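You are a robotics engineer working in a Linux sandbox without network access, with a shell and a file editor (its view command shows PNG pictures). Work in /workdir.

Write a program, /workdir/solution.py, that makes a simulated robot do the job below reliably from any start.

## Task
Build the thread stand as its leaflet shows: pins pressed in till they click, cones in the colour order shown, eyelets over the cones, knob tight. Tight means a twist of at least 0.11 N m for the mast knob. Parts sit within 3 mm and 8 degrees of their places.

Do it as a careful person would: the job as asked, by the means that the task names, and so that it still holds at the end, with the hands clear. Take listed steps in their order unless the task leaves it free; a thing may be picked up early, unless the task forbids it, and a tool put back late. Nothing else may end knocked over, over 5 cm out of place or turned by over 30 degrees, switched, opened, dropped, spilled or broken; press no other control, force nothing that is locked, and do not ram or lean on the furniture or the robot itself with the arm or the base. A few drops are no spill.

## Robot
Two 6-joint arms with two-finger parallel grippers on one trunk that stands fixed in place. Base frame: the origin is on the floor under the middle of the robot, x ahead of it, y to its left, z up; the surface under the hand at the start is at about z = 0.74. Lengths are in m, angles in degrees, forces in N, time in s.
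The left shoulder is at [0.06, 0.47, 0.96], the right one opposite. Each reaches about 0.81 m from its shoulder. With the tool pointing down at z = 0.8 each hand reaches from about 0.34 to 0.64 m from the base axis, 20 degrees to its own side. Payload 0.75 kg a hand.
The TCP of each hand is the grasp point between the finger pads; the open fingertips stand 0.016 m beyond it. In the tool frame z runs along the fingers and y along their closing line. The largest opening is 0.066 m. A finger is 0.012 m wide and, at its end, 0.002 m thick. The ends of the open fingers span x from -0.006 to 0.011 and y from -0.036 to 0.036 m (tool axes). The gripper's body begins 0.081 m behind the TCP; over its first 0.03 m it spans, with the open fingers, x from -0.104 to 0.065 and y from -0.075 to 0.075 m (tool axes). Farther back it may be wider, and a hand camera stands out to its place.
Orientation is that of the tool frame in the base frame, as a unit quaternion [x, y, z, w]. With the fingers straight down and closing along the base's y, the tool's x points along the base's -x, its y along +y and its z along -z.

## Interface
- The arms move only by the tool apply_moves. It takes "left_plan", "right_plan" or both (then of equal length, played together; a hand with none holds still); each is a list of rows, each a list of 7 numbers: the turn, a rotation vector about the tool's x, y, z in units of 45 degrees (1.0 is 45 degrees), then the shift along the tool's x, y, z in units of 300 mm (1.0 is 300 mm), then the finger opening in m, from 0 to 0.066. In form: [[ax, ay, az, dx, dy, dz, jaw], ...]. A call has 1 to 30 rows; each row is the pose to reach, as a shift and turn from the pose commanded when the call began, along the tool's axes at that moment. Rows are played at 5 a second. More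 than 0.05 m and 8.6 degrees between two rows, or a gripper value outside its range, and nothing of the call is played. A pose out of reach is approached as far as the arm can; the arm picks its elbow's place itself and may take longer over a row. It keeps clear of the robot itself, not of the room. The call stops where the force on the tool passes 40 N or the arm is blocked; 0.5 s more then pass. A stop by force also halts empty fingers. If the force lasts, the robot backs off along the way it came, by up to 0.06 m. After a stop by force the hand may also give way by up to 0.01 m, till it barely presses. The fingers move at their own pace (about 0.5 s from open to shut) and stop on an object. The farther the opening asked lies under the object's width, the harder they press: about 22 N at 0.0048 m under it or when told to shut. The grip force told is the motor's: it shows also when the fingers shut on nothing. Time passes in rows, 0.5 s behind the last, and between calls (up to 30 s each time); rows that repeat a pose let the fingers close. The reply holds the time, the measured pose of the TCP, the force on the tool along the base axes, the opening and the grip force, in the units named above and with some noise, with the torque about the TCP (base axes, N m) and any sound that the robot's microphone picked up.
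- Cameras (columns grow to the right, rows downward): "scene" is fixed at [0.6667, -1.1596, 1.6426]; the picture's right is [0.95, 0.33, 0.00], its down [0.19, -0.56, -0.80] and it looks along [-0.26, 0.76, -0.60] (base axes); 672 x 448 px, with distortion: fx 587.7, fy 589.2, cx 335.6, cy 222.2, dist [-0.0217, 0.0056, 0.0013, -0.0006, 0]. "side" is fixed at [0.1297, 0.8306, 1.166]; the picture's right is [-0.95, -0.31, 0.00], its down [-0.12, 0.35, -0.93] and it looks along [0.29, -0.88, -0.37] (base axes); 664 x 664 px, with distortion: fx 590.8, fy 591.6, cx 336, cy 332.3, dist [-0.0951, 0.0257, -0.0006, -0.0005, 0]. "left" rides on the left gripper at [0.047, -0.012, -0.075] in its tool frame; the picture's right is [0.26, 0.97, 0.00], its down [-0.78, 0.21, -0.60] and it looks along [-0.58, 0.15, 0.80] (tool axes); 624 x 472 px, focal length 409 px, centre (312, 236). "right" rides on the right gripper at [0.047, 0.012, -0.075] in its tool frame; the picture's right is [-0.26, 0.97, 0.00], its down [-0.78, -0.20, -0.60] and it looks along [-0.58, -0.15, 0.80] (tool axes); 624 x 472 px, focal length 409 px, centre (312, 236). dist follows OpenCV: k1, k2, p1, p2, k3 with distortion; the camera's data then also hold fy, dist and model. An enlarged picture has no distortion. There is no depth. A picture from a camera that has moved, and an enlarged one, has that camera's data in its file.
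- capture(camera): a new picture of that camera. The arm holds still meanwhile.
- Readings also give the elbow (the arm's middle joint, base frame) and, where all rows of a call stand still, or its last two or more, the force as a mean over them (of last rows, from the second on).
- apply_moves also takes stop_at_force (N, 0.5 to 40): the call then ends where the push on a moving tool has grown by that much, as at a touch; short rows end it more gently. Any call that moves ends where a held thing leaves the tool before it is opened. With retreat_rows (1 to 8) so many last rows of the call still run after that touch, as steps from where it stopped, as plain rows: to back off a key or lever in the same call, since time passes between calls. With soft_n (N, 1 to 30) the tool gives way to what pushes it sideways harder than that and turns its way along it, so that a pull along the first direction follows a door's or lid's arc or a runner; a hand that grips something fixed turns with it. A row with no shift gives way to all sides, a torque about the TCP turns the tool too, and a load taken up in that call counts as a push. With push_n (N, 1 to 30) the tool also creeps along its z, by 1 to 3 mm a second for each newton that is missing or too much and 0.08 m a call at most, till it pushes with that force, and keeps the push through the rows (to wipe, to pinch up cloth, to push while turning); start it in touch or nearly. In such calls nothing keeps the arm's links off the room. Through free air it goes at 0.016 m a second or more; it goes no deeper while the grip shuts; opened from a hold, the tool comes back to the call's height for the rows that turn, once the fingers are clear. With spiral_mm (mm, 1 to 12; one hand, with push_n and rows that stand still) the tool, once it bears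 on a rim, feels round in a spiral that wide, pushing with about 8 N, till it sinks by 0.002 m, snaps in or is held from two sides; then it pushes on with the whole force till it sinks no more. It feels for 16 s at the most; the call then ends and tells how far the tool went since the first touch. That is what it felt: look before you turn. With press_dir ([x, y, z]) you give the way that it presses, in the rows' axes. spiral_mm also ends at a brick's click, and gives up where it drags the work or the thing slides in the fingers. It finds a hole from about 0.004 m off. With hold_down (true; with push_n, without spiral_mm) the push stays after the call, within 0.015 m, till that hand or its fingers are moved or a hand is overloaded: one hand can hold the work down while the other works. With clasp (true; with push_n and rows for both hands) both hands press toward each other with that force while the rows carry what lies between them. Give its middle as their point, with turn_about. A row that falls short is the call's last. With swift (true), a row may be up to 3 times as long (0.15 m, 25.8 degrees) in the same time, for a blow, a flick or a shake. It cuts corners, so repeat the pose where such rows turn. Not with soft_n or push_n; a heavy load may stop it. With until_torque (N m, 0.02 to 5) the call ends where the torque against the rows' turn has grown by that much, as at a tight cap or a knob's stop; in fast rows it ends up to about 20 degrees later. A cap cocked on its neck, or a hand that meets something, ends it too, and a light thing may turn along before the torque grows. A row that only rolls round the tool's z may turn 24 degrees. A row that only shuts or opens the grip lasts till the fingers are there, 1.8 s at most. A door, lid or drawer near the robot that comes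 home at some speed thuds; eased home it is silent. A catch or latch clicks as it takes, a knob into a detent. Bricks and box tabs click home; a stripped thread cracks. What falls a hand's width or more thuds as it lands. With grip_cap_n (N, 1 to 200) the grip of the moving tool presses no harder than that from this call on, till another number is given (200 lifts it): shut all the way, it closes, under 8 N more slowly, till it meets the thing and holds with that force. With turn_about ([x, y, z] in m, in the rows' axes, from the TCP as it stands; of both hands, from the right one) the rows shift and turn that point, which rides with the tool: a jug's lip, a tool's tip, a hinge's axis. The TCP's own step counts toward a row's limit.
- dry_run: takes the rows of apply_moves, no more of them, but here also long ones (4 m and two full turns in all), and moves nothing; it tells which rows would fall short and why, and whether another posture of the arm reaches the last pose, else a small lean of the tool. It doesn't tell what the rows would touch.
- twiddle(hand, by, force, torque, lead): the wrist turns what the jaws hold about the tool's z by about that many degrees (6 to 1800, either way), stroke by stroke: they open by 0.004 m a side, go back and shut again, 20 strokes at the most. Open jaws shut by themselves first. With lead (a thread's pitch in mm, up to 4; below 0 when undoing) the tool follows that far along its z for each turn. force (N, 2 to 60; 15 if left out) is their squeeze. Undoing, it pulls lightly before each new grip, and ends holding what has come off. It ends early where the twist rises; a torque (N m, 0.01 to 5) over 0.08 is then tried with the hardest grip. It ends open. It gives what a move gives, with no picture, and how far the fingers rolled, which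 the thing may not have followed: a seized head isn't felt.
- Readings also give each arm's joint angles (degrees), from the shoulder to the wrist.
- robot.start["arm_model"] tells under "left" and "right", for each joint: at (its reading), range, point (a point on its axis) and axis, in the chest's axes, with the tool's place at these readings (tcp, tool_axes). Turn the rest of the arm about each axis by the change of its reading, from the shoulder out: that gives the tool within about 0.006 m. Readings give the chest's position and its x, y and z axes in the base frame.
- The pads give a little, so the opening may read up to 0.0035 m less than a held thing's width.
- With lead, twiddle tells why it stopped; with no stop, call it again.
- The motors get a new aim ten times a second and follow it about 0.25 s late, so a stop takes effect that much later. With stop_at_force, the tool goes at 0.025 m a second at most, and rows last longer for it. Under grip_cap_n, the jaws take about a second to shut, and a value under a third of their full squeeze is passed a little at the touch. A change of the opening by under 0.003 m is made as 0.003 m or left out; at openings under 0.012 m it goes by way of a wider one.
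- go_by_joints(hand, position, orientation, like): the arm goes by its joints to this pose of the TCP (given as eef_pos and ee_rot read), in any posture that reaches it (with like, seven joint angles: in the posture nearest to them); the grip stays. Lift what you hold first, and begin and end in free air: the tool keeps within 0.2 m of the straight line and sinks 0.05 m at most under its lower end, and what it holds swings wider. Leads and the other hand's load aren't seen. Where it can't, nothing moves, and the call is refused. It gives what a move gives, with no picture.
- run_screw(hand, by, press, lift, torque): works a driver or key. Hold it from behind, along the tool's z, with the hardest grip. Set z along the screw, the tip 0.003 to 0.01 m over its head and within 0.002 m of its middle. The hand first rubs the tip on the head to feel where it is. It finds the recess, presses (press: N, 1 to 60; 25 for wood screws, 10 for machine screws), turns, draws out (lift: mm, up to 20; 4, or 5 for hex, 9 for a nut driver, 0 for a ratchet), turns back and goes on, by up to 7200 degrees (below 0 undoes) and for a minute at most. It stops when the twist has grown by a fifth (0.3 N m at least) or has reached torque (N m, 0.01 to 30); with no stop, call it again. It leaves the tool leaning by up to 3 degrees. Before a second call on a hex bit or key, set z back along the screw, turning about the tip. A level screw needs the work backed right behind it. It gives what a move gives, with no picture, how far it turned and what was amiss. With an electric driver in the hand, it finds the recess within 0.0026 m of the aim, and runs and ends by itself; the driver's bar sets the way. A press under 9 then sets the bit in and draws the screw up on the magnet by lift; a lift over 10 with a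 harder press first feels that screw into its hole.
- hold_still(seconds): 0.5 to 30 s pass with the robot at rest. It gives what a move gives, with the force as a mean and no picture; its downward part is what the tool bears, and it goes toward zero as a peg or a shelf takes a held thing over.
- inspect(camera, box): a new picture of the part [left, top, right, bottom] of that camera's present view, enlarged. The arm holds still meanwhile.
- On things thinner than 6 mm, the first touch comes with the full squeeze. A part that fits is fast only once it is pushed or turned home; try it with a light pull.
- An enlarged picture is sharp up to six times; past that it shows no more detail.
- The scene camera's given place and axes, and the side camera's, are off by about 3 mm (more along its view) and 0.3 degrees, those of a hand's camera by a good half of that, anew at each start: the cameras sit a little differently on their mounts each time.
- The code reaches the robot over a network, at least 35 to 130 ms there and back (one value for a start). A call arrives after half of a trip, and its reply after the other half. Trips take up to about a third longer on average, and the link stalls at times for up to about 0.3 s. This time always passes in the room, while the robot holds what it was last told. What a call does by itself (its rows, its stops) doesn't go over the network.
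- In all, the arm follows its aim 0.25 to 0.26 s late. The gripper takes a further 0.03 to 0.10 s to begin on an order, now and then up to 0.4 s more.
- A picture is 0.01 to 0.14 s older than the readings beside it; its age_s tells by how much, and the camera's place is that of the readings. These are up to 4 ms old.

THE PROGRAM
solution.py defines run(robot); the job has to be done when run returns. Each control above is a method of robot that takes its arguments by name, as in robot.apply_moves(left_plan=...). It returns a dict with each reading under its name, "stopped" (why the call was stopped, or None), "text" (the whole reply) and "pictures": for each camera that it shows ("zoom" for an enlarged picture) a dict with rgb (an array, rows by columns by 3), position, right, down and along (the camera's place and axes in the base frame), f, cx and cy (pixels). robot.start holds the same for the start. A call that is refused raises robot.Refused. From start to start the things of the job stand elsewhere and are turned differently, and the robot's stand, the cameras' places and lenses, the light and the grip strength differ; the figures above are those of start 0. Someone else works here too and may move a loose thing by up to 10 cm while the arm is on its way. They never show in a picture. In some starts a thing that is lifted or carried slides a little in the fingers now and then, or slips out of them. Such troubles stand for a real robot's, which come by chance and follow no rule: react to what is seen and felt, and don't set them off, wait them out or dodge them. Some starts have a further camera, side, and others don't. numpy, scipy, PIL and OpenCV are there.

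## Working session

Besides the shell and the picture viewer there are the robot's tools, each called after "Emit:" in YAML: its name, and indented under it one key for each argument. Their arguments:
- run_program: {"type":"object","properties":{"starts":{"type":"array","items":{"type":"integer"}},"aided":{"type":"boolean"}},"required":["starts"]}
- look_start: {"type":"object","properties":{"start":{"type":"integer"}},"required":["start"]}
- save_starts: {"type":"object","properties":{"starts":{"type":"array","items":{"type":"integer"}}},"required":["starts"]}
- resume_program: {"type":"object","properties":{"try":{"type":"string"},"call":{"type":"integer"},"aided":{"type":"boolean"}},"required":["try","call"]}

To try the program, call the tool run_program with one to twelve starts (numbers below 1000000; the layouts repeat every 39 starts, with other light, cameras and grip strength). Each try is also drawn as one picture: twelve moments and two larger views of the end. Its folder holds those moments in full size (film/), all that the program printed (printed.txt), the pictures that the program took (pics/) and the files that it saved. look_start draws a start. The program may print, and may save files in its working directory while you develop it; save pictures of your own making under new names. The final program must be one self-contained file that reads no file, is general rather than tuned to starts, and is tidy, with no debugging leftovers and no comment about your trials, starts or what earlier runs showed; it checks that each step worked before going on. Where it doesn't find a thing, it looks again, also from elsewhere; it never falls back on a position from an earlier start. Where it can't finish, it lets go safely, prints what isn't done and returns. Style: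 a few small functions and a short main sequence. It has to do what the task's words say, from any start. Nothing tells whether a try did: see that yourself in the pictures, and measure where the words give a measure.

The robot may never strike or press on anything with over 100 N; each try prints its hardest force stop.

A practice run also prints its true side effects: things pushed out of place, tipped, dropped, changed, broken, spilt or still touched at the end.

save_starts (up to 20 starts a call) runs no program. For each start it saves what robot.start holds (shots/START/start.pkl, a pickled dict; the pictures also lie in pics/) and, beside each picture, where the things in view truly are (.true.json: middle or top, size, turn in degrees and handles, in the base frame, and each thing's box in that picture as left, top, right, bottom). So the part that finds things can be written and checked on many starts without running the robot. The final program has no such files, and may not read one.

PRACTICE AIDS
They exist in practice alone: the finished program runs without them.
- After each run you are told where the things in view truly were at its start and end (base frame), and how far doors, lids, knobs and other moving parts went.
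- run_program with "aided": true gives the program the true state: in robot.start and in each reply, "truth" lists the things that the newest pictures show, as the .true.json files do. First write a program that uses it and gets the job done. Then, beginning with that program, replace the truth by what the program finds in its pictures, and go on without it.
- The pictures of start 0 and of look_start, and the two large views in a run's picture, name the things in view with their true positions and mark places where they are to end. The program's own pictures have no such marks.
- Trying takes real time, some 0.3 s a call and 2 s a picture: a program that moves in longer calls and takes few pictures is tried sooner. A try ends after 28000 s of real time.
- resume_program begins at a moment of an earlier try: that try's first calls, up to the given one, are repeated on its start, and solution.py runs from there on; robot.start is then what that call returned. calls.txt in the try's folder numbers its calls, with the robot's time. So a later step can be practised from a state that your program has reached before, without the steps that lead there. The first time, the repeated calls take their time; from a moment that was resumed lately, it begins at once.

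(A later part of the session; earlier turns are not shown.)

```bash
cd /workdir; cat src/c_vision.py
```

```text
# ------------------------------------------------------------------ vision

TONES = np.array([[1, 3, 0], [1, -3, 3], [1, 0, -3]], np.float32) / 3
SIZE_ERROR = .2 * MM


def camera_pose(picture):
    pose = shift(picture['position'])
    pose[:3, :3] = Rotation.from_matrix(np.transpose([picture[k] for k in ('right', 'down', 'along')])).as_matrix()
    return pose


class Thing:
    """A part whose pose is estimated: in the room, on another thing or in a hand."""

    def __init__(self, cell, name, shape):
        self.cell, self.belief, self.name, self.shape = cell, cell.belief, name, shape
        self.slots, self.origin, self.parent = cell.belief.add(np.zeros(6)), shift(-Z), None
        self.seat, self.placed, self.ends_unknown = None, False, False
        cell.things.append(self)

    def suppose(self, pose, sigmas, parent=None):
        """Starts afresh from a pose that may be off by so many mm and degrees along its parent's axes."""
        self.origin, self.parent = (inv(parent.pose()) @ pose if parent else pose), parent
        self.belief.fade(self.slots, np.repeat([MM, DEG], 3) * sigmas)

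    def loosen(self, sigmas):
        """Allows for a move by so many mm and degrees since the thing was last seen."""
        self.belief.cov[self.slots, self.slots] += (np.repeat([MM, DEG], 3) * sigmas) ** 2

    @property
    def known(self):
        return self.origin[2, 3] > -1

    @property
    def squash(self):
        """The share of its width that a felt pad keeps between the fingers."""
        return min((self.parent.gap + .4 * MM) / .0574, 1) if self.shape is PAD and isinstance(self.parent, Arm) else 1

    def ancestry(self):
        """The places in the belief on which the pose depends."""
        return np.r_[self.slots, self.parent.ancestry()] if self.parent else self.slots

    def local(self, x=None):
        pivot = FINGERTIP if isinstance(self.parent, Arm) else self.origin[:3, 3]
        return shift(pivot) @ twist((self.belief.x if x is None else x)[self.slots]) @ shift(-pivot) @ self.origin

    def pose(self, x=None):
        return self.parent.pose(x) @ self.local(x) if self.parent else self.local(x)

    def point(self, at=(0, 0, 0)):
        return carry(self.pose(), np.array([at]) * MM)[0]

    def distance(self, points):
        return self.shape.distance(carry(inv(self.pose()), np.atleast_2d(points)))


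class View:
    """A picture of a hand camera."""

    def __init__(self, arm, picture):
        self.arm, self.rgb = arm, picture['rgb']
        self.image = cv2.GaussianBlur(self.rgb.astype(np.float32), (0, 0), .8)
        self.f, self.centre = picture['f'], np.array([picture['cx'], picture['cy']]) - .5
        self.size = np.array(self.rgb.shape[1::-1])
        self.q, self.gap = solve(arm.read_root, camera_pose(picture) @ inv(arm.read_mount)), arm.gap
        self.other_hand = body(arm.other, arm.other.joints(), arm.other.gap, loaded=False)
        self.mask_fingers()

    def mask_fingers(self):
        self.clear = np.ones(self.rgb.shape[:2], np.uint8)
        for side, part in product((-1, 1), (FINGER, CARRIAGE)):
            corners = self.pixels(carry(inv(self.arm.mount()), (part + Y * self.gap / 2) * [1, side, 1]))
            cv2.fillConvexPoly(self.clear, cv2.convexHull(np.clip(corners, -2e4, 2e4).astype(np.int32)), 0)
        self.clear = cv2.erode(self.clear, np.ones((3, 3), np.uint8), iterations=int(self.f / 100))

    def camera(self, x=None):
        return self.arm.pose(x, self.q) @ self.arm.mount(x)

    def pixels(self, points):
        return points[..., :2] / np.maximum(points[..., 2:], 2 * MM) * self.f + self.centre

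    def enlarged(self, point, half):
        """A new picture of the part that reaches so far round a point."""
        at = carry(inv(self.camera()), point[None])[0]
        size = self.size * np.clip(2 * half * self.f / abs(at[2]) / self.size[1], 1 / 6, .99)
        corner = np.clip(self.pixels(at) - size / 2, 0, self.size - size - .01)
        return self.arm.snap([*corner, *(corner + size)])

    def sample(self, image, uv):
        flat = uv.astype(np.float32).reshape(-1, max(uv.shape[-2], 1), 2)
        values = cv2.remap(image, flat, None, cv2.INTER_LINEAR) if flat.size else np.zeros(0)
        return values.reshape(uv.shape[:-1] + image.shape[2:])

    def tones(self, uv):
        """Lightness and two hues at these pixels, against those of the table."""
        return np.log(self.sample(self.image, uv) + 6) @ TONES - self.arm.table_tone

    @cached_property
    def streaks(self):
        """How clearly something thin stands out at each pixel; negative at known things and at the blocks' rims."""
        cell, grey, disc = self.arm.cell, np.log(self.image.mean(-1) + 6), np.ones((13, 13), np.uint8)
        thin = cv2.morphologyEx(grey, cv2.MORPH_CLOSE, disc) - cv2.morphologyEx(grey, cv2.MORPH_OPEN, disc)
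        (uv, spots), known = self.on_level(TABLE), 1 - self.clear
        taken = ~in_sight(cell, self.camera()[:3, 3], spots, self.other_hand, [cell.base, cell.rack])
        taken |= (cell.rest.distance(spots) < .04) | (carry(inv(cell.rest.pose()), spots)[:, 0] < TABLE_EDGE)
        taken |= np.min([thing.distance(spots) for thing in cell.parts[2:]], 0) < .012
        for block, share in product([cell.base, cell.rack], (0, 1, 2)):
            level = block.shape.bulk[0, 2]
            spots = self.on_level(TABLE + share * level)[1] * (X + Y) + (TABLE + level) * Z
            taken |= np.abs(block.distance(spots)) < 4 * MM
        known[uv[taken, 1], uv[taken, 0]] = 1
        return np.where(cv2.dilate(known, disc[:7, :7]), np.float32(-1), np.clip(thin / .2 - .3, 0, 1))

    def on_level(self, z):
        """A grid of the picture's clear pixels, and where their rays meet a level."""
        camera, uv = self.camera(), np.argwhere(self.clear[::4, ::4])[:, ::-1] * 4
        rays = (uv - self.centre) / self.f @ camera[:3, :2].T + camera[:3, 2]
        return uv, camera[:3, 3] + rays * (z - camera[2, 3]) / np.minimum(rays[:, 2:], -.01)

    def shows(self, points, but=()):
        """Which points, in the camera's frame, are in the picture with nothing known before them."""
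        uv, camera = self.pixels(points), self.camera()
        seen = (self.sample(self.clear, uv) > 0) & ((uv > 3) & (uv < self.size - 4)).all(1)
        seen[seen] = in_sight(self.arm.cell, camera[:3, 3], carry(camera, points[seen]), self.other_hand, but)
        return seen

    def count(self, thing):
        return len(self.edges(thing, inv(self.camera()) @ thing.pose())[0])

    def edges(self, thing, pose):
        """A thing's edge points in view: in its own frame, in pixels, their normals and their tints."""
        place, along, outward, tint = thing.shape.outline(inv(pose)[:3, 3])
        place = place * [1, thing.squash, 1]
        uv, ahead, outside = (self.pixels(carry(pose, place + 1e-4 * step)) for step in (0, along, outward))
        normal = unit(ahead - uv) @ [[0, 1], [-1, 0]]
        normal *= np.sign(((outside - uv) * normal).sum(1))[:, None]
        seen = np.flatnonzero(((uv > 0) & (uv < self.size)).all(1))
        seen = seen[::len(seen) // 300 + 1]
        seen = seen[self.shows(carry(pose, place[seen]), [thing])]
        return place[seen], uv[seen], normal[seen], tint[seen]


def in_sight(cell, eye, points, balls, but=()):
    """Which points an eye sees past some balls and the known things."""
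    rays, centres = unit(points - eye), balls[0] - eye
    along = np.clip(rays @ centres.T, 0, norm(points - eye, axis=1)[:, None])
    seen = ((centres ** 2).sum(1) - 2 * along * (rays @ centres.T) + along ** 2 > (1.15 * balls[1]) ** 2).all(1)
    for thing in cell.parts:
        if thing not in but and thing.known and seen.any():
            back = inv(thing.pose())
            seen[seen] = ~thing.shape.hides(carry(back, eye[None])[0], carry(back, points[seen]))
    return seen


def tones_on(views, thing, groups):
    """The tones of groups of points on a thing, as the pictures show them."""
    tones = np.ma.masked_all((len(views), groups.size // 3, 3))
    for view, tone in zip(views, tones):
        points = carry(inv(view.camera()) @ thing.pose(), groups.reshape(-1, 3))
        seen = view.shows(points, [thing])
        tone[seen] = view.tones(view.pixels(points[seen]))
    return np.ma.median(tones.reshape(-1, *groups.shape), (0, 2)).filled(np.nan)


def contrast(change, tint):
    return np.where(tint.any(-1), (change * tint).sum(-1), norm(change, axis=-1) / 3 ** .5)


def rough_fit(view, thing, pose, root):
    """Tries poses over the likely range; returns the best, in standard deviations, and the step in pixels."""
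    place, uv, normal, tint = (a[::len(a) // 150 + 1] for a in view.edges(thing, pose))
    moves = slopes(lambda w: view.pixels(carry(pose @ twist(root @ w), place)), np.zeros(6))
    _, spans, ways = np.linalg.svd((moves * normal[..., None]).sum(1), full_matrices=False)
    spans = 3.5 * spans[:4] / np.sqrt(len(uv) / 2)
    step = next(s for s in 1.5 * 1.15 ** np.arange(60) if np.prod(2 * np.round(spans / s) + 1) < 12000)
    trials = np.array(list(product(*(np.arange(-round(s / step), round(s / step) + 1) * step * 3.5 / s for s in spans))))
    trials = trials[norm(trials, axis=1) < 4] @ ways[:4]
    image = cv2.GaussianBlur(view.image, (0, 0), .45 * step)
    at = uv + (moves @ trials.T).transpose(2, 0, 1)
    strength = contrast(view.sample(image, at + .8 * step * normal) - view.sample(image, at - .8 * step * normal), tint)
    score = (np.tanh(strength / 12) * view.sample(view.clear, at)).mean(1) - .004 * (trials ** 2).sum(1)
    return trials[score.argmax()], step


def nearest_edges(view, uv, normal, tint, reach):
    """For each point, how far along its normal the picture's edge lies, and how sure that is."""
    steps = np.arange(-reach - 1, reach + 2)[:, None]
    profile = sum(view.sample(view.image, (uv + k * normal @ [[0, 1], [-1, 0]])[:, None] + steps * normal[:, None])
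                  for k in (-1, 0, 1)) / 3
    strength = contrast((profile[:, 2:] - profile[:, :-2]) / 2, tint[:, None])
    best = np.clip((strength * np.exp(-.7 * (steps[1:-1, 0] / reach) ** 2)).argmax(1), 1, 2 * reach - 1)
    a, b, c = (strength[np.arange(len(uv)), best + k] for k in (-1, 0, 1))
    offset = best - reach + np.clip((a - c) / 2 / np.minimum(a - 2 * b + c, -1e-6), -1, 1)
    return offset, np.clip((b - 1) / 3, 0, 1) * (b >= np.maximum(a, c))


def align(view, thing, pose, spread):
    """Fits a thing to a picture: the change of its pose, its new covariance and the share of edges met."""
    root = np.linalg.cholesky(spread)
    if len(view.edges(thing, pose)[0]) < 12:
        return None, None, 0
    w, step = rough_fit(view, thing, pose, root)
    slack = np.hypot(.5, .12 * MM * view.f / norm(pose[:3, 3]))
    for reach in np.ceil(np.geomspace(max(2.5 * step, 4 * slack), 4 * slack, 5)).astype(int):
        place, uv, normal, tint = view.edges(thing, pose @ twist(root @ w))
        if len(uv) < 12:
            return None, None, 0
        miss, sure = nearest_edges(view, uv, normal, tint, reach)
        rates = slopes(lambda v: (view.pixels(carry(pose @ twist(root @ v), place)) * normal).sum(1), w)
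        for scale in (1, .5, .3):
            weight = sure / (1 + (miss / (scale * reach)) ** 2) ** 2 / slack ** 2 * min(1, 60 / len(uv))
            certainty = rates.T @ (rates * weight[:, None]) + np.eye(6)
            change = np.linalg.solve(certainty, rates.T @ (weight * miss) - w)
            w, miss = w + change, miss - rates @ change
    met = sure * (np.abs(miss) < 3 * slack)
    TRACE(view, uv + normal * (rates @ change)[:, None], met, w)  # dev
    return root @ w, root @ inv(certainty) @ root.T, met.mean() * (norm(w) < 6)


def measure(view, thing, least=.45):
    """Corrects the belief by how a thing shows in a picture; gives the share of its edges met, if enough."""
    slots = np.union1d(view.arm.ancestry(), thing.ancestry())
    pose, jacobian, spread = thing.belief.predict(lambda x: inv(view.camera(x)) @ thing.pose(x), slots)
    zoom = np.r_[inv(pose)[:3, 3], 0 * Z] * SIZE_ERROR / max(thing.shape.girth, .012)
    spread += np.outer(zoom, zoom) + np.diag(thing.cell.caution ** 2)
    change, after, share = align(view, thing, pose, spread)
    NOTE(thing, share, change, after, least)  # dev
    if share >= least:
        thing.belief.correct(jacobian, spread, change, after)
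    return share * (share >= least)


def calibrate(arm, views):
    """Finds how a camera sits on its hand, from where it shows the open fingers, and how it shows the table."""
    view, fingers = copy(views[0]), SimpleNamespace(shape=open_fingers(), squash=1)
    view.image, view.shows = np.max([v.image for v in views], 0), lambda points, _: points[:, 2] > 0
    view.clear = np.ones_like(view.clear)
    pose, jacobian, spread = arm.belief.predict(lambda x: inv(arm.mount(x)), arm.mount_slots)
    change, after, share = align(view, fingers, pose, spread)
    fingers.name = 'fingers'; NOTE(fingers, share, change, after, .6)  # dev
    if share > .6:
        arm.belief.correct(jacobian, spread, change, after + np.diag(np.repeat([.4 * MM, .1 * DEG], 3) ** 2))
    tones = []
    for view in views:
        view.mask_fingers()
        uv, spots = view.on_level(TABLE)
        tones.append(view.tones(uv)[(np.abs(spots[:, :2] - [.44, 0]) < [.15, .55]).all(1)])
    arm.table_tone = np.median(np.concatenate(tones), 0)


def probes(shape, rest, level, random):
    """Points inside a resting thing, on the level around it and in its holes."""
    cloud = random.uniform(shape.edges[:, 0].min(0), shape.edges[:, 0].max(0), (3000, 3))
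    inside = carry(rest, cloud[shape.distance(cloud) < -2 * MM])
    cloud = random.uniform(-1, 1, (60000, 3)) * (shape.span + .02) * (X + Y)
    gap = np.min([shape.distance(carry(inv(rest), cloud + Z * z)) for z in (4 * MM, 20 * MM)], 0)
    holes = carry(rest, shape.holes) if len(shape.holes) == 7 and rest[2, 2] > .9 else np.zeros((0, 3))
    return np.r_[inside[:24], cloud[np.argsort(np.abs(gap - 5 * MM - .1 * shape.span))[:21]], holes] + level * Z


def likeness(view, shape, ground, points, spots):
    """How well a picture bears out that a thing rests at each spot (x, y, turn), and how much of it it would show."""
    back, marks = inv(view.camera()), np.zeros((2, len(spots)))
    places = spots * (X + Y) + TABLE * Z
    near = view.sample(view.clear, view.pixels(carry(back, places[:, None] + shape.span * around(5)))).any(1)
    near |= view.sample(view.clear, view.pixels(carry(back, places + points[-1, 2] * Z))) > 0
    if near.any():
        poses = (back @ shift(places[near]) @ spin(2, spots[near, 2])).astype(np.float32)
        uv = view.pixels(carry(poses, points.astype(np.float32)))
        seen, found = view.sample(view.clear, uv), view.tones(uv)
        lights = np.sort(np.where(seen[:, 24:45], found[:, 24:45, 0], 9), 1)
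        found[..., 0] -= lights[np.arange(len(uv)), seen[:, 24:45].sum(1) // 2, None]
        body = np.exp(-(((found[:, :24] - shape.paint) / ([.35, .08, .08] + .25 * np.abs(shape.paint))) ** 2).sum(-1))
        ring = np.exp(-(((found[:, 24:45] - ground.paint * (Y + Z)) / [.35, .07, .07]) ** 2).sum(-1))
        if shape in RODS:
            streaks = view.sample(view.streaks, uv)
            seen, body, ring = seen * (streaks >= 0), streaks[:, :24], (1 - streaks[:, 24:45]) ** 2
        hole = np.clip(1.5 * (np.sort(found[:, 45:-1, 0])[:, 1] - found[:, -1, 0]), .15, 1) if len(points) > 45 else 1
        shown = seen[:, :24].mean(1) * np.sqrt(seen[:, 24:45].mean(1)) * seen[:, 45:].all(1)
        marks[:, near] = (body * seen[:, :24]).mean(1) * np.sqrt((ring * seen[:, 24:45]).mean(1)) * hole * (shown > 0), shown
    return marks


def sightings(cell, views, shape, middle, reach, tilt=0, ground=TABLETOP):
    """Scores and poses, best first, for a thing of this shape that rests on some ground within reach of a point."""
    def score(spots):
        borne_out, shown = sum(likeness(view, shape, ground, points, spots) for view in views)
        return borne_out / (shown + .5)

    rest, level = shape.resting(tilt), 2 * ground.bulk[0, 2]
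    points, pool = probes(shape, rest, level, cell.random), np.zeros((1, 3))
    for view in views:
        spots = view.on_level(TABLE + points[-1, 2])[1]
        spots[:, 2] = cell.random.uniform(-np.pi, np.pi, len(spots))
        spots = np.r_[spots[(np.abs(spots[:, :2] - middle[:2]) < reach).all(1)], pool[:1]]
        pool = np.r_[pool, spots[np.argsort(-likeness(view, shape, ground, points, spots)[0])[:200]]]
    spots = apart(pool, score(pool), .1 * shape.span + 2 * MM)[:80]
    for size in np.geomspace(.15 * shape.span, MM, 8):
        steps = cell.random.normal(0, size, (12, len(spots), 3)) * [1, 1, 1 / shape.span]
        trials = spots + steps * (np.arange(12) > 0)[:, None, None]
        scores = score(trials.reshape(-1, 3)).reshape(12, -1)
        spots = trials[scores.argmax(0), np.arange(len(spots))]
    spots = apart(spots, scores.max(0), .02)
    SIGHT(np.c_[score(spots), spots] if len(spots) else [])  # dev
    return score(spots), shift(spots * (X + Y) + (TABLE + level) * Z) @ spin(2, spots[:, 2]) @ rest


def apart(spots, scores, distance):
    """The spots that score, best first, without those near a better one."""
    spots = spots[np.argsort(-scores)[:(scores > .03).sum()]]
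    return spots[~np.tril(cdist(spots[:, :2], spots[:, :2]) < distance, -1).any(1)]
```

```bash
cd /workdir; cat src/d_arm.py src/e_plan.py
```

```text
# -------------------------------------------------------------------- arms

STIFFNESS = np.array([43, 380, 380, 76, 100, 10.4])
FRICTION = np.array([.26, .2, .48, .14, .13, .35]) * DEG
DRIFT = np.full(6, .04 * DEG)


def fill(low, high, radius):
    """Balls (x, y, z, radius) that fill a box given in mm."""
    rows = [np.linspace(a + radius, b - radius, int(np.ceil((b - a - 2 * radius) / (1.5 * radius))) + 1)
            for a, b in zip(low, high)]
    return np.array([[*p, radius] for p in product(*rows)]) * MM


FINGER_BALLS = np.r_[np.array([[3.7 - .08 * d + x * (3 + .15 * d), 1.3 + .29 * d, 16 - d, 1.6 + .2 * d] for x in (-1, 0, 1)
                               for d in (1.5, 5, 10, 16, 24, 34, 46, 58)]) * MM, fill((-26, 2, -74), (24, 48, -48), 13)]
HAND_BALLS = np.r_[fill((-30, -77, -96), (30, 77, -68), 14), fill((-38, -36, -235), (34, 36, -90), 36),
                   fill((-116, -27, -131), (-36, 27, -85), 16), fill((40, -24, -92), (66, 24, -68), 11)]


class Arm:
    """One arm. Its joint angles are the true ones as far as they are known, unless called readings."""

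    def __init__(self, cell, side):
        robot, belief = cell.robot, cell.belief
        self.cell, self.robot, self.belief, self.side = cell, robot, belief, side
        self.shoulder, self.read_root = SHOULDERS[side], shift(SHOULDERS[side])
        self.signs = np.array([1, 1, 1, 1, 1, 1] if side == 'right' else [-1, 1, 1, -1, 1, -1])
        self.offset_slots, self.drift_slots = belief.add(np.full(6, 1.5 * DEG)), belief.add(DRIFT)
        self.flex_slots = belief.add(np.array([0, .05, .15, .2, .3, .2]) * DEG)
        self.mount_slots = belief.add(np.repeat([2 * MM, .2 * DEG], 3))
        self.root_slots = belief.add([0, 3 * MM, 4 * MM, .25 * DEG, .25 * DEG, 0])
        self.jaw, self.clicked, self.table_tone = OPEN, False, np.zeros(3)
        self.took_at, self.mishaps = None, 0
        self.take(robot.start)
        self.read_mount = inv(self.read_pose) @ camera_pose(robot.start['pictures'][side])
        self.aim, self.doubt = self.reading - self.sag(self.reading), np.full(6, 30.)

    def take(self, reply):
        self.reply, self.gap = reply, reply[self.side + '_finger_gap']
        self.read_pose = shift(reply[self.side + '_eef_pos'])
        self.read_pose[:3, :3] = Rotation.from_quat(reply[self.side + '_ee_rot']).as_matrix()
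        q = np.delete(reply[self.side + '_joint angles'], 2) * DEG * self.signs
        poses = chain(self.read_root, q)
        self.reading = q + np.linalg.pinv(levers(poses, poses[-1][:3, 3])) @ (self.read_pose - poses[-1])[:3, 3]
        self.clicked |= 'snap' in str(reply.get('heard'))
        self.force = np.array(reply.get(self.side + '_mean force', reply[self.side + '_contact_force']))  # dev

    @property
    def held(self):
        return next((thing for thing in self.cell.parts if thing.parent is self), None)

    def ancestry(self):
        return np.arange(self.offset_slots[0], self.root_slots[-1] + 1)

    def error(self, q, x=None):
        x = self.belief.x if x is None else x
        return x[self.offset_slots] + x[self.drift_slots] + x[self.flex_slots] * weight_torques(q)

    def joints(self, x=None, reading=None):
        reading = self.reading if reading is None else reading
        return reading + self.error(reading, x)

    def root(self, x=None):
        return self.read_root @ twist((self.belief.x if x is None else x)[self.root_slots])

    def mount(self, x=None):
        return self.read_mount @ twist((self.belief.x if x is None else x)[self.mount_slots])

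    def pose(self, x=None, reading=None):
        return chain(self.root(x), self.joints(x, reading))[-1]

    def sag(self, q):
        return weight_torques(q) / STIFFNESS

    def friction(self, q):
        return FRICTION + np.abs(self.sag(q)) * [0, .43, 0, 0, 0, 0]

    def send(self, aims, **options):
        """Plays the motors' aims as rows; tells whether nothing stopped them."""
        for first in range(0, len(aims), 30):
            part = aims[first:first + 30]
            steps = untwist(inv(chain(self.read_root, self.aim)[-1]) @ chain(self.read_root, part)[-1])
            rows = np.c_[steps[:, 3:] / (45 * DEG), steps[:, :3] / .3, np.full(len(part), self.jaw)]
            before, self.aim = self.reading, part[-1].copy()
            self.take(self.robot.apply_moves(**{self.side + '_plan': rows.tolist()}, **options))
            self.belief.fade(self.drift_slots, DRIFT, np.exp(-norm(self.reading - before) / .4))
            self.doubt += .15 + 8 * norm(self.reading - before)
            if stopped := self.reply['stopped']:
                self.aim, self.doubt = self.reading.copy(), np.full(6, 30.)
                SHOW(self, 'STOPPED')  # dev
            if (thing := self.held) and ('left the tool' in str(stopped) or self.gap < .6 * HANDLING[thing.shape].width):
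                thing.suppose(thing.pose(), 0)
                raise Trouble(f'the {thing.name} slipped out')
            if stopped:
                return False
        return True

    def follow(self, *legs, push=0 * Z, free=True, **options):
        """Moves along legs of (joint angles, pace), making up for sag and friction, pushing with a force."""
        aims, start = [self.aim], self.reading
        for path, pace in legs:
            wanted = np.vstack([start, path - self.error(path - self.error(path))])
            wanted = in_rows(wanted, pace)
            ways = np.tanh(np.diff(wanted, axis=0) / (.015 * DEG))
            aims += [*(wanted[1:] - self.sag(wanted[1:]) + ways * self.friction(wanted[1:]))]
            aims, start = aims + aims[-1:] * (pace > .1), wanted[-1]
        poses = chain(self.read_root, start)
        aims = np.array(aims) + np.outer(np.arange(len(aims)) > 0, push @ levers(poses, poses[-1][:3, 3]) / STIFFNESS)
        arrived = self.send(in_rows(aims, 1.15, thin=False)[1:], **options)
        LAG(self, wanted, ways, arrived and free)  # dev
        if arrived and free:
            self.learn(ways[-1], pace < .1)
        return arrived

    def learn(self, ways, slow):
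        """Corrects where the motors are thought to aim by where the joints came to rest."""
        lag, friction = self.reading - self.sag(self.reading) - self.aim, self.friction(self.reading)
        dragged = (np.abs(ways) > .9) & slow
        surprise = np.where(dragged, lag + ways * friction, lag - np.clip(lag, -1.3 * friction, 1.3 * friction))
        gain = self.doubt / (self.doubt + 1)
        self.aim, self.doubt = self.aim + gain * surprise, np.where(dragged, gain, self.doubt)

    def line(self, goal, start=None):
        """Joint angles along the straight way to a tool pose."""
        start = self.pose() if start is None else start
        step = untwist(inv(start) @ goal)
        count = int(max(norm(step[:3]) / .01, norm(step[3:]) / (3 * DEG))) + 1
        return solve(self.root(), np.array([start @ twist(step * (k + 1) / count) for k in range(count)]))

    def slide(self, goal, pace=.6, **options):
        return self.follow((self.line(goal), pace), **options)

    def settle(self, goal, within, at=0 * Z, tries=4, legs=()):
        """Eases down to a pose, all joints on the move, until a point of the tool is near its place or rests on something."""
        q, above = solve(self.root(), np.array([goal, shift(5 * MM * Z) @ goal]))
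        run_up = above - np.where(q - above > -.02 * DEG, .35, -.35) * DEG
        miss = 0 * Z
        for _ in range(tries):
            self.follow(*legs, (run_up, .6), (np.linspace(run_up, q, 2)[1:], .075))
            before, miss, legs = miss, carry(goal - self.pose(), at[None])[0], ()
            SHOW(self, 'settle', goal)  # dev
            if norm(miss[:2]) < within[0] and abs(miss[2]) < within[1] or max(before[2], miss[2]) < -8 * MM:
                break
        if norm(miss) > .012:
            raise Trouble(f'the {self.side} hand does not get to its place')

    def grip(self, opening, **options):
        self.jaw = float(np.clip(opening, 0, OPEN))
        return self.send(np.array([self.aim]), **options)

    def snap(self, box=None):
        if box is None:
            return View(self, self.robot.capture(camera=self.side)['pictures'][self.side])
        return View(self, self.robot.inspect(camera=self.side, box=[float(v) for v in box])['pictures']['zoom'])


def in_rows(path, pace, thin=True):
    """Spreads a path of joint angles into steps that one row may take."""
    tools = chain(np.eye(4), path)[-1]
    steps = untwist(inv(tools[:-1]) @ tools[1:])
    sizes = np.maximum.reduce([norm(steps[:, :3], axis=1) / .04, norm(steps[:, 3:], axis=1) / (7 * DEG),
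                               np.abs(np.diff(path, axis=0)).max(1) / (7 * DEG)]) / pace + 1e-9
    marks = np.r_[0, np.cumsum(sizes if thin else np.ceil(sizes))]
    at = np.linspace(0, marks[-1], int(np.ceil(marks[-1])) + 1)
    return np.stack([np.interp(at, marks, column) for column in path.T], -1)


# ---------------------------------------------------------------- planning

FOREARM_BALLS = np.array([[0, 0, z, .04] for z in np.arange(0, .31, .05)])
ROOM, SELF_GUARD = .025, .018
TRAVEL = np.array([.55, .55, .4, .2, .25, .15])


def balls_of(thing):
    """Balls that fill a held thing, in the tool's frame."""
    balls = np.concatenate([fill((c - h) / MM, (c + h) / MM, np.clip(h.min() / MM, 4, 14)) for c, h in
                            ((row[:3], np.maximum(row[3:6] + row[6] * (X + Y), 4 * MM)) for row in thing.shape.bulk)])
    balls = balls[thing.shape.distance(balls[:, :3]) < -.25 * balls[:, 3]]
    return np.c_[carry(thing.local(), balls[:, :3]), balls[:, 3]]


def body(arm, q, opening, loaded=True):
    """Centres and radii of balls that fill the forearm and hand, with what it holds."""
    fingers = [(FINGER_BALLS + [0, opening / 2, 0, 0]) * [1, side, 1, 1] for side in (-1, 1)]
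    hand = np.concatenate([HAND_BALLS, *fingers] + ([balls_of(arm.held)] if arm.held and loaded else []))
    poses = chain(arm.root(), q)
    return (np.concatenate([carry(poses[-1], hand[:, :3]), carry(poses[2], FOREARM_BALLS[:, :3])], -2),
            np.r_[hand[:, 3], FOREARM_BALLS[:, 3]])


def gaps(arm, q, opening, skip=(), loaded=True):
    """How far each ball of the arm stays from all that is known, up to a limit, and the balls' radii."""
    centres, sizes = body(arm, q, opening, loaded)
    radii = np.broadcast_to(sizes, centres.shape[:-1])
    as_read = body(arm, q - arm.error(q), opening, loaded)[0]
    gap = np.minimum(np.minimum(centres[..., 2] - TABLE, PLATFORM.distance(as_read) - SELF_GUARD) - radii, 2 * ROOM)
    for thing in arm.cell.things:
        if thing.parent is not arm and thing not in skip:
            pose = thing.pose()
            near = ((centres - pose[:3, 3]) ** 2).sum(-1) < (thing.shape.span + radii + 2 * ROOM) ** 2
            gap[near] = np.minimum(gap[near], thing.shape.distance(carry(inv(pose), centres[near])) - radii[near])
    others, widths = body(arm.other, arm.other.joints(), arm.other.gap, loaded=False)
    near = (np.abs(centres - (others.max(0) + others.min(0)) / 2) < np.ptp(others, axis=0) / 2 + .12).all(-1)
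    gap[near] = np.minimum(gap[near], (cdist(centres[near], others) - widths).min(1) - radii[near])
    return gap, sizes


def clearance(arm, q):
    return gaps(arm, q, max(arm.gap, arm.jaw))[0].min(-1)


def waypoints(arm, ends, count):
    """Random postures that lie between two others, but higher and nearer to the shoulder."""
    random = arm.cell.random
    blend = np.clip(random.uniform(-.5, 1.5, (count, 1)), 0, 1)
    offsets = random.uniform((-.25, -.1, 0), (.03, .2, .3), (count, 3)) * random.uniform(.15, 1, (count, 1))
    tools = shift(offsets * np.sign(arm.shoulder)) @ chain(arm.root(), ends[0] + blend * (ends[1] - ends[0]))[-1]
    q = solve(arm.root(), tools)
    return q[reachable(q)]


def shortest_path(nodes, free):
    """The nodes on a short way from the first to the second over free links, if there is one."""
    lengths = cdist(nodes, nodes)
    links = lengths * (lengths <= np.sort(lengths)[:, :14].max(1)[:, None])
    while (before := dijkstra(links, directed=False, indices=1, return_predecessors=True)[1])[0] >= 0:
        path = [0]
        while path[-1] != 1 and free(path[-1], before[path[-1]]):
            path.append(before[path[-1]])
        if path[-1] == 1:
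            return path
        links[path[-1], before[path[-1]]] = links[before[path[-1]], path[-1]] = 0


def route(arm, goal, room=ROOM, count=300):
    """Legs of a way to a goal on which nothing is touched."""
    @cache
    def free(a, b):
        q = np.linspace(nodes[a], nodes[b], int(norm((nodes[a] - nodes[b]) * TRAVEL) / .012) + 4)
        needed = np.minimum((end_room - 3 * MM + 200 * room ** 2 * cdist(q * TRAVEL, ends * TRAVEL)).min(1), room)
        return all((clearance(arm, q[k::3]) > needed[k::3]).all() for k in range(3))

    nodes = ends = np.array([arm.joints(), goal])
    end_room, legs = clearance(arm, ends), []
    if end_room[1] < -3 * MM or not reachable(goal):
        raise Trouble(f'the {arm.side} arm cannot get there')
    if free(0, 1):
        return [(np.linspace(*ends, 12)[1:], 1.)]
    spots = waypoints(arm, ends, count)
    nodes = np.r_[ends, spots[clearance(arm, spots) > room]]
    if not (path := shortest_path(nodes * TRAVEL, free)):
        if room < .01:
            raise Trouble(f'no free way for the {arm.side} arm')
        return route(arm, goal, .6 * room, count + 100)
    while path[1:]:
        last = next(k for k in range(len(path) - 1, 0, -1) if free(path[0], path[k]))
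        legs, path = legs + [(np.linspace(nodes[path[0]], nodes[path[last]], 12)[1:], 1.)], path[last:]
    return legs


def go(arm, tool):
    if not arm.follow(*route(arm, solve(arm.root(), tool))):
        raise Trouble(f'the {arm.side} arm was stopped on its way')
```

```bash
cd /workdir; cat src/g_grasp.py src/dev.py exp/common.py exp/full.py exp/short.py; cat tools/summ.sh tools/brief.sh tools/step.sh
```

```text
# ------------------------------------------------------------------ grasps

def grips(at, tilts, anchor=FINGERTIP, azimuth=0, cost=0):
    """Tool poses in a part's frame that bring a point of the fingers to a point given in mm, and their costs."""
    return [(pointing(np.array(at) * MM, azimuth * DEG, tilt * DEG) @ shift(4 * MM * X * (tilt < 0) - anchor),
             cost + 3 * (tilt < 0)) for tilt in tilts]


def handling(width, force, likeness, tilts, *choices):
    """A part's width in mm, its squeeze in N, the turn that leaves it the same, the tilts at which it rests, its grips."""
    poses, costs = map(np.array, zip(*sum(choices, [])))
    turns = spin(2, np.arange(0, 360, likeness) * DEG)
    return SimpleNamespace(width=width * MM, force=force, turns=turns, tilts=tilts, grips=poses, costs=costs)


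LOW_TILTS, LIFT = (12, 24, 33, 41, 48, -32), .045
HANDLING = {
    PIN: handling(8, 200, 12, [90, 73, 0], grips((0, 0, 52), (28, 37, 46, 55), FINGER_PAD), grips((0, 0, 64), (62, 70), cost=.5),
                  *(grips((0, 0, z), (62, -40, -55), cost=5) for z in (35, 80)), grips((0, 0, 92), [-75], cost=6),
                  *(grips((0, 0, z), (90, -110, -125, -140), cost=6) for z in (15, 52, 88))),
    PAD: handling(58, 5, 8, [0], grips((0, 0, 4.4), LOW_TILTS), grips((0, 0, 4.4), [54], cost=2)),
    HOLDER: handling(39, 15, 8, [0, 97.6, 180], grips((0, 0, 22), LOW_TILTS, FINGER_PAD),
                     grips((0, 0, 24), (52, 58), cost=.5), grips((0, 0, 20), (70, 85, -110, -128), FINGER_PAD, cost=3)),
    BOBBIN: handling(21, 12, 4, [0, 90], grips((0, 0, 4.4), (*LOW_TILTS, 37)), grips((0, 0, 4.4), (55, 90), cost=3)),
    MAST: handling(12, 200, 90, [90], grips((0, 0, 140), (28, 37, 46, 55), FINGER_PAD),
                   grips((0, 0, 110), (62, 70), cost=.5), grips((0, 0, 110), (50, -50, -65), cost=4),
                   *(grips((0, 0, z), (90, 115, -65, -115), cost=7) for z in (45, 170))),
    BAR: handling(18, 200, 360, [0], *(grips((0, y, 4.6), tilts, azimuth=azimuth, cost=(y / 45) ** 2 + extra)
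                                       for y in (0, -24, 24, -66, 66, -95, 95) for azimuth in (90, -90)
                                       for tilts, extra in [(LOW_TILTS, 0), ([54], 1)])),
    KNOB: handling(24, 15, 4, [0, 90], grips((0, 0, 6.5), LOW_TILTS), grips((0, 0, 8), (55, 90), cost=3)),
    **dict.fromkeys(CONES.values(), handling(45, 15, 12, [0, 94.5], grips((0, 0, 86), (*LOW_TILTS, 56), FINGER_PAD),
                                             grips((0, 0, 62), (50, 65, 85, -110), FINGER_PAD, cost=3)))}


# Ways into a seat's mouth, as steps of height in mm, lean in degrees and offset in mm.
STRAIGHT = [(3, 0, 0)]
DRAWN_IN = [(3, 0, 1.5), (-2, 0, 1.5), (-4, 0, -4)]
CORNER_FIRST = [(3, 12, 5), (-4, 12, 5), (-5, 12, -5), (-7, 0, -3)]


class Seat:
    """A place for a part on a parent thing. In mm: where, over what depth they mate and how far above it's let go."""

    def __init__(self, parent, at, depth=0, drop=0, play=3, way=STRAIGHT, turned=np.eye(4), clicks=False):
        self.parent, self.local = parent, shift(np.array(at) * MM) @ turned
        self.depth, self.drop, self.play, self.clicks = depth * MM, drop * MM, play * MM, clicks
        self.way, self.lean = way, way[0][1]

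    def pose(self, height=0.):
        return shift(height * Z) @ self.parent.pose() @ self.local

    def approach(self, arm, height, lean=0, offset=0):
        """A pose over the seat, set off away from the arm, or along the diagonal on which a square part leans."""
        pose = self.pose(height)
        way = unit(X + Y * np.sign(arm.shoulder) if self.lean else (pose[:3, 3] - arm.shoulder) * (X + Y))
        return pose @ twist(np.r_[offset * MM * way, lean * DEG * np.cross(way, Z)])


Way = namedtuple('Way', 'cost thing arm grip seat')


def opening(thing, spare):
    return min(HANDLING[thing.shape].width + spare, OPEN)


def lift(thing):
    """How far a thing has to be lifted to come free."""
    return max(LIFT, (thing.seat.pose(thing.seat.depth + .015) - thing.pose())[2, 3] if thing.seat else 0)


def rate(arm, thing, pose, rise, holds=None, spare=.016, skip=()):
    """What it costs to hold a thing at a pose, by grip and turn; infinite where the arm can't come, lift and leave."""
    ways = HANDLING[thing.shape]
    holds = ways.grips if holds is None else holds
    tools = pose @ ways.turns @ holds[:, None]
    stops = np.stack([shift(k * rise * Z) @ tools for k in (0, .5, 1)] + [tools @ shift(-k * Z) for k in (.025, .05)], 2)
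    q = solve(arm.root(), stops)
    margins = np.minimum(q - LOWEST, HIGHEST - q).min(2)
    costs = np.exp(-np.maximum(margins, 0) / (8 * DEG)) @ [1, 1, 2, 1, 1, 1] + .25 * q[:, :, 0, 3] ** 2 + .3 * tools[..., 2, 2]
    fine = (margins > 1.5 * DEG).all(-1) & (np.ptp(q, axis=2).max(-1) < 45 * DEG) & (tools[..., 2, 2] < -.2)
    if fine.any():
        gap, radii = gaps(arm, q[fine], opening(thing, spare), skip, loaded=False)
        costs[fine] += .03 * (np.maximum(1 - gap / np.minimum(3 * radii, .018), 0) ** 2).sum((1, 2))
        fine[fine] = (gap > np.minimum(.3 * radii - .5 * MM, 3 * MM)).all((1, 2))
    return np.where(fine, costs + .3, np.inf)


def rate_seat(arm, thing, seat, holds=None):
    costs = rate(arm, thing, seat.pose(seat.drop), seat.depth - seat.drop + .015, holds, .006, [thing])
    if seat.lean:
        costs += rate(arm, thing, seat.approach(arm, seat.depth, seat.lean), .015, holds, 0, [thing]) / 3
    return costs


def free_spots(thing, rest, count):
    """Some seats on the table before the base, with room round a thing that rests there."""
    cell = thing.cell
    seats = [Seat(cell.rest, (x, y, 0), drop=7 * (thing.shape in RODS), turned=rest)
             for x in (-100, -140, -180) for y in range(-200, 201, 40)]
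    outlines = carry(np.array([seat.pose() for seat in seats]), thing.shape.edges[::7, 0])
    on_table = carry(inv(cell.rest.pose()), outlines)[..., 0].min(1) > TABLE_EDGE
    room = np.minimum(cell.vacant(outlines, thing).min(1), .04) * on_table
    merit = room - .05 * np.abs(outlines[..., 1].mean(1)) + cell.random.uniform(0, .004, len(seats))
    return [seats[k] for k in np.argsort(-merit)[:count] if room[k] > .015]


def relays(thing):
    """Places where a thing may be left for the other hand or for another grip."""
    cell, shape, tipped = thing.cell, thing.shape, thing.pose()[2, 2] < .7
    holes = [Seat(cell.base, at - 13 * Z, 13, 2, 1.5, DRAWN_IN) for at in HOLES if shape is PIN]
    holes = [seat for seat in holes if min(norm(pin.point() - seat.pose()[:3, 3]) for pin in cell.pins) > .02]
    rests = [spin(2, turn * DEG) @ shape.resting(tilt) for tilt in HANDLING[shape].tilts[:(shape is not PIN) + int(tipped)]
             for turn in range(0, 360, 360 if shape.round and not tilt else 45)]
    return holes + [seat for rest in rests for seat in free_spots(thing, rest, 10 if len(rests) == 1 else 3)]


def options(thing, seat, onward=0):
    """Ways to bring a thing to a seat."""
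    for arm in thing.cell.arms:
        if thing.parent is arm:
            yield Way(rate_seat(arm, thing, seat, inv(thing.local())[None]).min() + onward, thing, arm, None, seat)
        elif not (arm.held or arm.other.held):
            costs = rate_seat(arm, thing, seat).min(1) + onward
            if np.isfinite(costs).any():
                ways = HANDLING[thing.shape]
                cannot_lay_down = thing.ends_unknown & (ways.grips[:, 2, 2] < -.55)
                costs += rate(arm, thing, thing.pose(), lift(thing)).min(1) + ways.costs + 8 * cannot_lay_down
            yield Way(costs.min(), thing, arm, costs.argmin(), seat)


def cheapest(ways):
    return min((way for way in ways if np.isfinite(way.cost)), key=lambda way: way.cost, default=None)


def aside(thing):
    """The easiest way to bring a thing to a relay, if there is one."""
    return cheapest(way for seat in relays(thing) for way in options(thing, seat))


def toward(things, goal):
    """The best way to bring one of these things to the goal, or to a relay on the way there, if there is one."""
    ways, cell = [way for thing in things for way in options(thing, goal)], goal.parent.cell
    if all(way.cost > 4 for way in ways):
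        last = [rate_seat(arm, things[0], goal).min(1) for arm in cell.arms]
        thing = min(things, key=lambda thing: norm(thing.point() - cell.base.point((-100, 0, 0))))
        for seat in relays(thing) if np.isfinite(last).any() else []:
            onward = min((rate_seat(arm, thing, seat).min(1) + cost).min() for arm, cost in zip(cell.arms, last))
            ways += options(thing, seat, min(onward, 50) + 3)
    return cheapest(ways)


def plan(things, goal):
    """The next move toward a goal: that of one of these things, or of a neighbour that stands in their way."""
    if way := toward(things, goal):
        return way
    cell, ends = goal.parent.cell, [things[0].point(), goal.pose()[:3, 3]]
    others = [other for other in cell.loose if not other.placed and other not in things]
    for other in sorted(others, key=lambda other: other.distance(ends).min())[:5]:
        cell.things.remove(other)
        without = toward(things, goal)
        cell.things.append(other)
        if without and (way := aside(other)):
            return way
    raise Trouble(f'no way to bring the {things[0].name} to its place')
# development hooks (never part of the final file)
import pickle, os, time
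np.set_printoptions(precision=3, suppress=True, linewidth=170)
_st = dict(n=0, last=None, lag=[], save=True, verbose=True)
def TRACE(view, uv, met, w): _st['last'] = (view, uv, met, w)
def NOTE(thing, share, change, after, least):
    last, _st['last'] = _st['last'], None
    if last is None or change is None:
        if _st['verbose']: print('   fit', thing.name, 'not in view')
        return
    view, uv, met, w = last; _st['n'] += 1
    if _st['verbose']: print(f"   fit {_st['n']} {view.arm.side[0]} {thing.name} share {share:.2f} n {len(uv)} w {norm(w):.1f} d {(change[:3]/MM).round(1)} {(change[3:]/DEG).round(1)} sd {(np.sqrt(np.diag(after))/np.repeat([MM,DEG],3)).round(2)}", '' if share >= least else 'FAIL')
    if _st['save']:
        im = view.rgb[..., ::-1].copy()
        for p, m in zip(uv, met): cv2.circle(im, (int(p[0]*16), int(p[1]*16)), 14, (0, 255, 0) if m > .5 else (0, 0, 255), -1, cv2.LINE_AA, 4)
        cv2.putText(im, f"{_st['n']} {thing.name} {share:.2f}", (4, 465), 0, .7, (0, 255, 255), 2)
        os.makedirs('fits', exist_ok=True); cv2.imwrite(f"fits/{_st['n']:03d}.jpg", im)
def LAG(arm, wanted, ways, ok): pass
def SHOW(arm, tag='', goal=None):
    r = arm.reply; T = arm.pose()
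    print(f"{r['time_s']:.1f} {arm.side[0]} {tag} p {(T[:3,3]/MM).round(1)}", '' if goal is None else f"err {((T-goal)[:3,3]/MM).round(1)} {(untwist(T@inv(goal))[3:]/DEG).round(1)}", 'F', arm.force, 'M', r[arm.side+'_moment'], 'gap', arm.gap, r[arm.side+'_finger_force'], r['stopped'] or '', {k: v for k, v in r.items() if not k.startswith(('left', 'right', 'chest')) and k not in ('text', 'pictures', 'truth', 'time_s', 'stopped')} or '')
def TRUTH(reply, name): return [t for t in reply.get('truth', []) if name in t['name']]
def FIXED(robot, cam, P, half):
    pic = robot.start['pictures'][cam] if cam in robot.start.get('pictures', {}) else robot.capture(camera=cam)['pictures'][cam]
    Q = carry(inv(camera_pose(pic)), np.array([P], float))[0]; u, v = Q[:2]/Q[2]*pic['f']+[pic['cx'], pic['cy']]
    H, W = pic['rgb'].shape[:2]; k = half*pic['f']/Q[2]
    return robot.inspect(camera=cam, box=[float(x) for x in (max(0, u-k*W/H), max(0, v-k), min(W, u+k*W/H), min(H, v+k))])
import builtins
_log = open('log.txt', 'w') if 'runs' in os.getcwd() else None
def print(*a, **k):
    builtins.print(*a, **k, file=_log, flush=True) if _log else builtins.print(*a, **k)
def SIGHT(kept):
    if _st['verbose']: print('   sightings', [np.round(k, 3).tolist() for k in kept[:7]])
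def ADOPT(thing, outcomes):
    if _st.get('adopt', True): print('   adopt', thing.name, [(round(float(o[0]), 2), ((o[1][:2, 3] + o[3][thing.slots][:2]) / MM).round().astype(int).tolist()) for o in outcomes[1:]])
def PLAN(cost, thing, arm, grip, seat, goal):
    _st['plan'] = cost; g = None if grip is None else HANDLING[thing.shape].grips[grip]
    if _st.get('plans', True): print(f"PLAN {thing.name} at {(thing.point()/MM).round()} {arm.side} cost {cost:.1f}", '' if g is None else f"tilt {np.arctan2(-g[2,0],-g[2,2])/DEG:.0f} off {g[1,3]/MM:.0f}", 'goal' if seat is goal else 'relay', (seat.local[:3,3]/MM).round())
def WATCH(arm, merit, d): print(f'   watch {arm.side} merit {merit:.2f} az {heading(d)/DEG:.0f} el {np.arcsin(unit(d)[2])/DEG:.0f} dist {norm(d):.2f}')
def WHERE(thing, seat):
    slots = np.union1d(thing.ancestry(), seat.parent.ancestry()); T, _, S = thing.belief.predict(lambda x: inv(seat.parent.pose(x) @ seat.local) @ thing.pose(x), slots)
    R = T[:3, :3]; print('   where', thing.name, (T[:3, 3]/MM).round(1), 'lean', (T[:2, 2]/DEG).round(1), 'yaw', round(heading(T[:3, 0])/DEG, 1), 'sd', (np.sqrt(np.diag(R@S[:3, :3]@R.T))/MM).round(2), 'own', (thing.belief.x[thing.slots]/np.repeat([MM, DEG], 3)).round(1))
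def SEE(cell, tag, P):
    if _st.get('see'):
        cam = 'side' if 'side' in _st.get('cams', ()) else 'scene'; r = FIXED(cell.robot, cam, P, .07); _st['n'] += 1
        im = r['pictures']['zoom']['rgb'][..., ::-1].copy(); cv2.putText(im, f"{_st['n']} {tag}", (4, 25), 0, .8, (0, 255, 255), 2); os.makedirs('see', exist_ok=True); cv2.imwrite(f"see/{_st['n']:03d}.jpg", im)
def MISHAP(arm, thing):
    SHOW(arm, 'MISHAP ' + thing.name); print('   believed', (thing.point()/MM).round(), 'text:', arm.reply['text'][:300].replace('\n', ' '))
    r = arm.robot.capture(camera='scene'); print('   truth', [(t['name'], t.get('centre'), t.get('size'), t.get('yaw')) for t in r.get('truth', []) if thing.name.split()[-1] in t['name']])
    _st['n'] += 1; os.makedirs('see', exist_ok=True); cv2.imwrite(f"see/{_st['n']:04d}_mishap.jpg", r['pictures']['scene']['rgb'][..., ::-1])
    if 'save_state' in globals(): save_state(arm.cell, f"mishap{_st['n']}")
def LOCATE(thing, shares, share):
    _st.setdefault('located', []).append((thing.name, share))
    if _st.get('locate', True): print('   locate', thing.name, np.round(shares, 2), 'own', (thing.belief.x[thing.slots]/np.repeat([MM, DEG], 3)).round(1))
def LOOK(arms, thing, point, half):
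    if _st.get('record') and 'dump' in globals():
        os.makedirs('looks', exist_ok=True); dump(thing.cell, f"looks/{_st['calls']}", (thing.cell, arms, thing, point, half)); print('   LOOK', _st['calls'], thing.name)
def CRASH(t):
    if type(t).__name__ == 'Done': raise t
    if not isinstance(t, Trouble):
        import traceback; print('Trying CRASH', traceback.format_exc())
class Counting:
    def __init__(s,robot,n=0): s._r=robot; _st['calls']=n
    def __getattr__(s,k):
        v=getattr(s._r,k)
        if not callable(v) or k=='Refused': return v
        def f(**kw): _st['calls']+=1; return v(**kw)
        return f
class _P(pickle.Pickler):
    def persistent_id(s,o):
        if isinstance(o,type) and o.__name__ in('Cell','Arm','Thing','Belief','View','Shape','Seat'): return ('class',o.__name__)
        if o is s.robot: return ('robot',)
        if isinstance(o,Shape):
            for k,v in list(globals().items())+list(CONES.items()):
                if v is o: return ('shape',k)
class _U(pickle.Unpickler):
    def persistent_load(s,p): return s.robot if p[0]=='robot' else CONES[p[1]] if p[1] in CONES else globals()[p[1]]
def save_state(c,name):
    with open(name+'.state','wb') as f: p=_P(f); p.robot=c.robot; p.dump((c,_st.get('calls')))
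    print('STATE',name,'call',_st.get('calls'))
def dump(c,name,what):
    with open(name,'wb') as f: p=_P(f); p.robot=c.robot; p.dump(what)
def load_state(robot,path,take=True):
    u=_U(open('/workdir/runs/'+path+'.state','rb')); u.robot=robot=Counting(robot); c,_st['calls']=u.load()
    for t in c.things: t.__dict__.setdefault('seat',None); t.__dict__.setdefault('ends_unknown',False)
    for a in c.arms: a.__dict__.setdefault('mishaps',0); a.__dict__.setdefault('took_at',None)
    c.__dict__.setdefault('caution',np.zeros(6))
    if take:
        for a in c.arms: a.take(robot.start)
    return c
def gaze0(arm, P, dist, az, tilt, px=(0,-.3)):
    T = pointing(0*Z, az*DEG, tilt*DEG); C = T@arm.mount()
    return shift(np.array(P)-carry(C, unit(np.array([[*px,1.]]))*dist)[0])@T
def radial(arm,P): return heading(np.array(P)-arm.shoulder)/DEG
def zoom0(arm, P, half):
    Q = carry(inv(arm.pose()@arm.mount()), np.array([P]))[0]; u,v = Q[:2]/Q[2]*408.7+[312,236]; k=min(max(half*408.7/Q[2],40),235)
    u=np.clip(u,k*1.32,624-k*1.32); v=np.clip(v,k,472-k)
    return arm.snap([max(0,u-k*1.32),max(0,v-k),min(624,u+k*1.32),min(472,v+k)])
_run,_install,_survey,_Cell,_tighten,_steps=run,install,survey,Cell,tighten,steps
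def go_on(robot,state=None,last=None,**st):
    """Runs the real main; with a state, from after that state's step on."""
    global install,survey,Cell,tighten,read_colours,steps
    st={**dict(save=True,verbose=True,see=False,adopt=True,record=True),**st}
    class Done(Exception): pass
    def survey(c):
        _st.update(save=False,verbose=False,adopt=False); views=_survey(c); _st.update(st); return views
    def steps(c):
        if not state: c.step=0; save_state(c,'s0')
        for things,seat in _steps(c):
            on=[t for t in things if t.placed and t.parent is seat.parent and norm((t.local()-seat.local)[:3,3])<.01]
            if not on and not all(t.placed for t in things): yield things,seat
    def install(things,seat):
        c=things[0].cell; c.step+=1; print('STEP',c.step,things[0].name,f'cpu {time.process_time():.0f} wall {time.time()-t0:.0f}')
        try: _install(things,seat)
        except Trouble as t:
            print('Trying FAILED STEP',t)
            if things[0].name in('pin','mast','knob'): raise
            stand_clear(c)
        save_state(c,f's{c.step}')
        if c.step==last: raise Done
    def tighten(knob):
        print('STEP tighten',f'cpu {time.process_time():.0f} wall {time.time()-t0:.0f}'); _tighten(knob); print('STEP end',f'cpu {time.process_time():.0f} wall {time.time()-t0:.0f}')
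    t0=time.time(); _st['cams']=list(robot.start.get('pictures',{}))
    if state:
        c=load_state(robot,state); _st.update(st); Cell=lambda robot:c; survey=read_colours=lambda *a:None
    else: robot=Counting(robot)
    try: _run(robot)
    except Done: pass
def run(robot): go_on(robot)
def screw_down(arm,knob,tools):
    for _ in range(3):
        swing_to(arm,knob,tools,1); wind(arm,knob,tools[1:],12)
def run(robot): go_on(robot,save=False)
#!/bin/bash
for d in /workdir/runs/$1*; do echo == $(basename $d); grep -E "^(STEP|Trying|Stopped|The thread|missing|SKEW)" $d/log.txt | awk '/^STEP/{s=$2" "$3; next} {print "  ["s"] "$0}' | cut -c1-${2:-150}; done
#!/bin/bash
# brief.sh RUNPREFIX : steps, plans and troubles
for d in /workdir/runs/$1*; do echo "== $(basename $d)"; grep -E "^(STEP|PLAN|Trying|Stopped|The thread|missing)|truth|STOPPED" $d/log.txt | sed -E 's/ +/ /g; s/ cpu [0-9]+ wall/ w/; s/^PLAN [a-z ]+ at / /; s/\.\]/]/g; s/\. / /g; s/ off 0//; s/goal \[[^]]*\]/goal/; s/cost //' | cut -c1-${2:-150} | awk '/^STEP/{printf "\n%s",$0; next} /^ \[/{printf "%s;",$0; next} {printf "\n   %s",$0}'; echo; done
#!/bin/bash
# step.sh RUN STEP [lines] [width] : log of one step, good fits of other things dropped
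awk -v s="STEP $2 " 'index($0,"STEP ")==1{on=index($0,s)==1; if(on) name=$3=="felt"?"pad":$3=="cone"?"holder":$3=="guide"?"bar":$4=="cone"?$3:$3} on && !/not in view/ && (!/^   fit/ || index($0,name))' /workdir/runs/$1/log.txt | sed -E 's/ M \[[^]]*\]//; s/ +/ /g; s/ sd \[[^]]*\]//; s/\[ /[/g; s/ \]/]/g; s/felt pad/pad/; s/share //; s/ n [0-9]+//' | head -${3:-60} | cut -c1-${4:-140}
```

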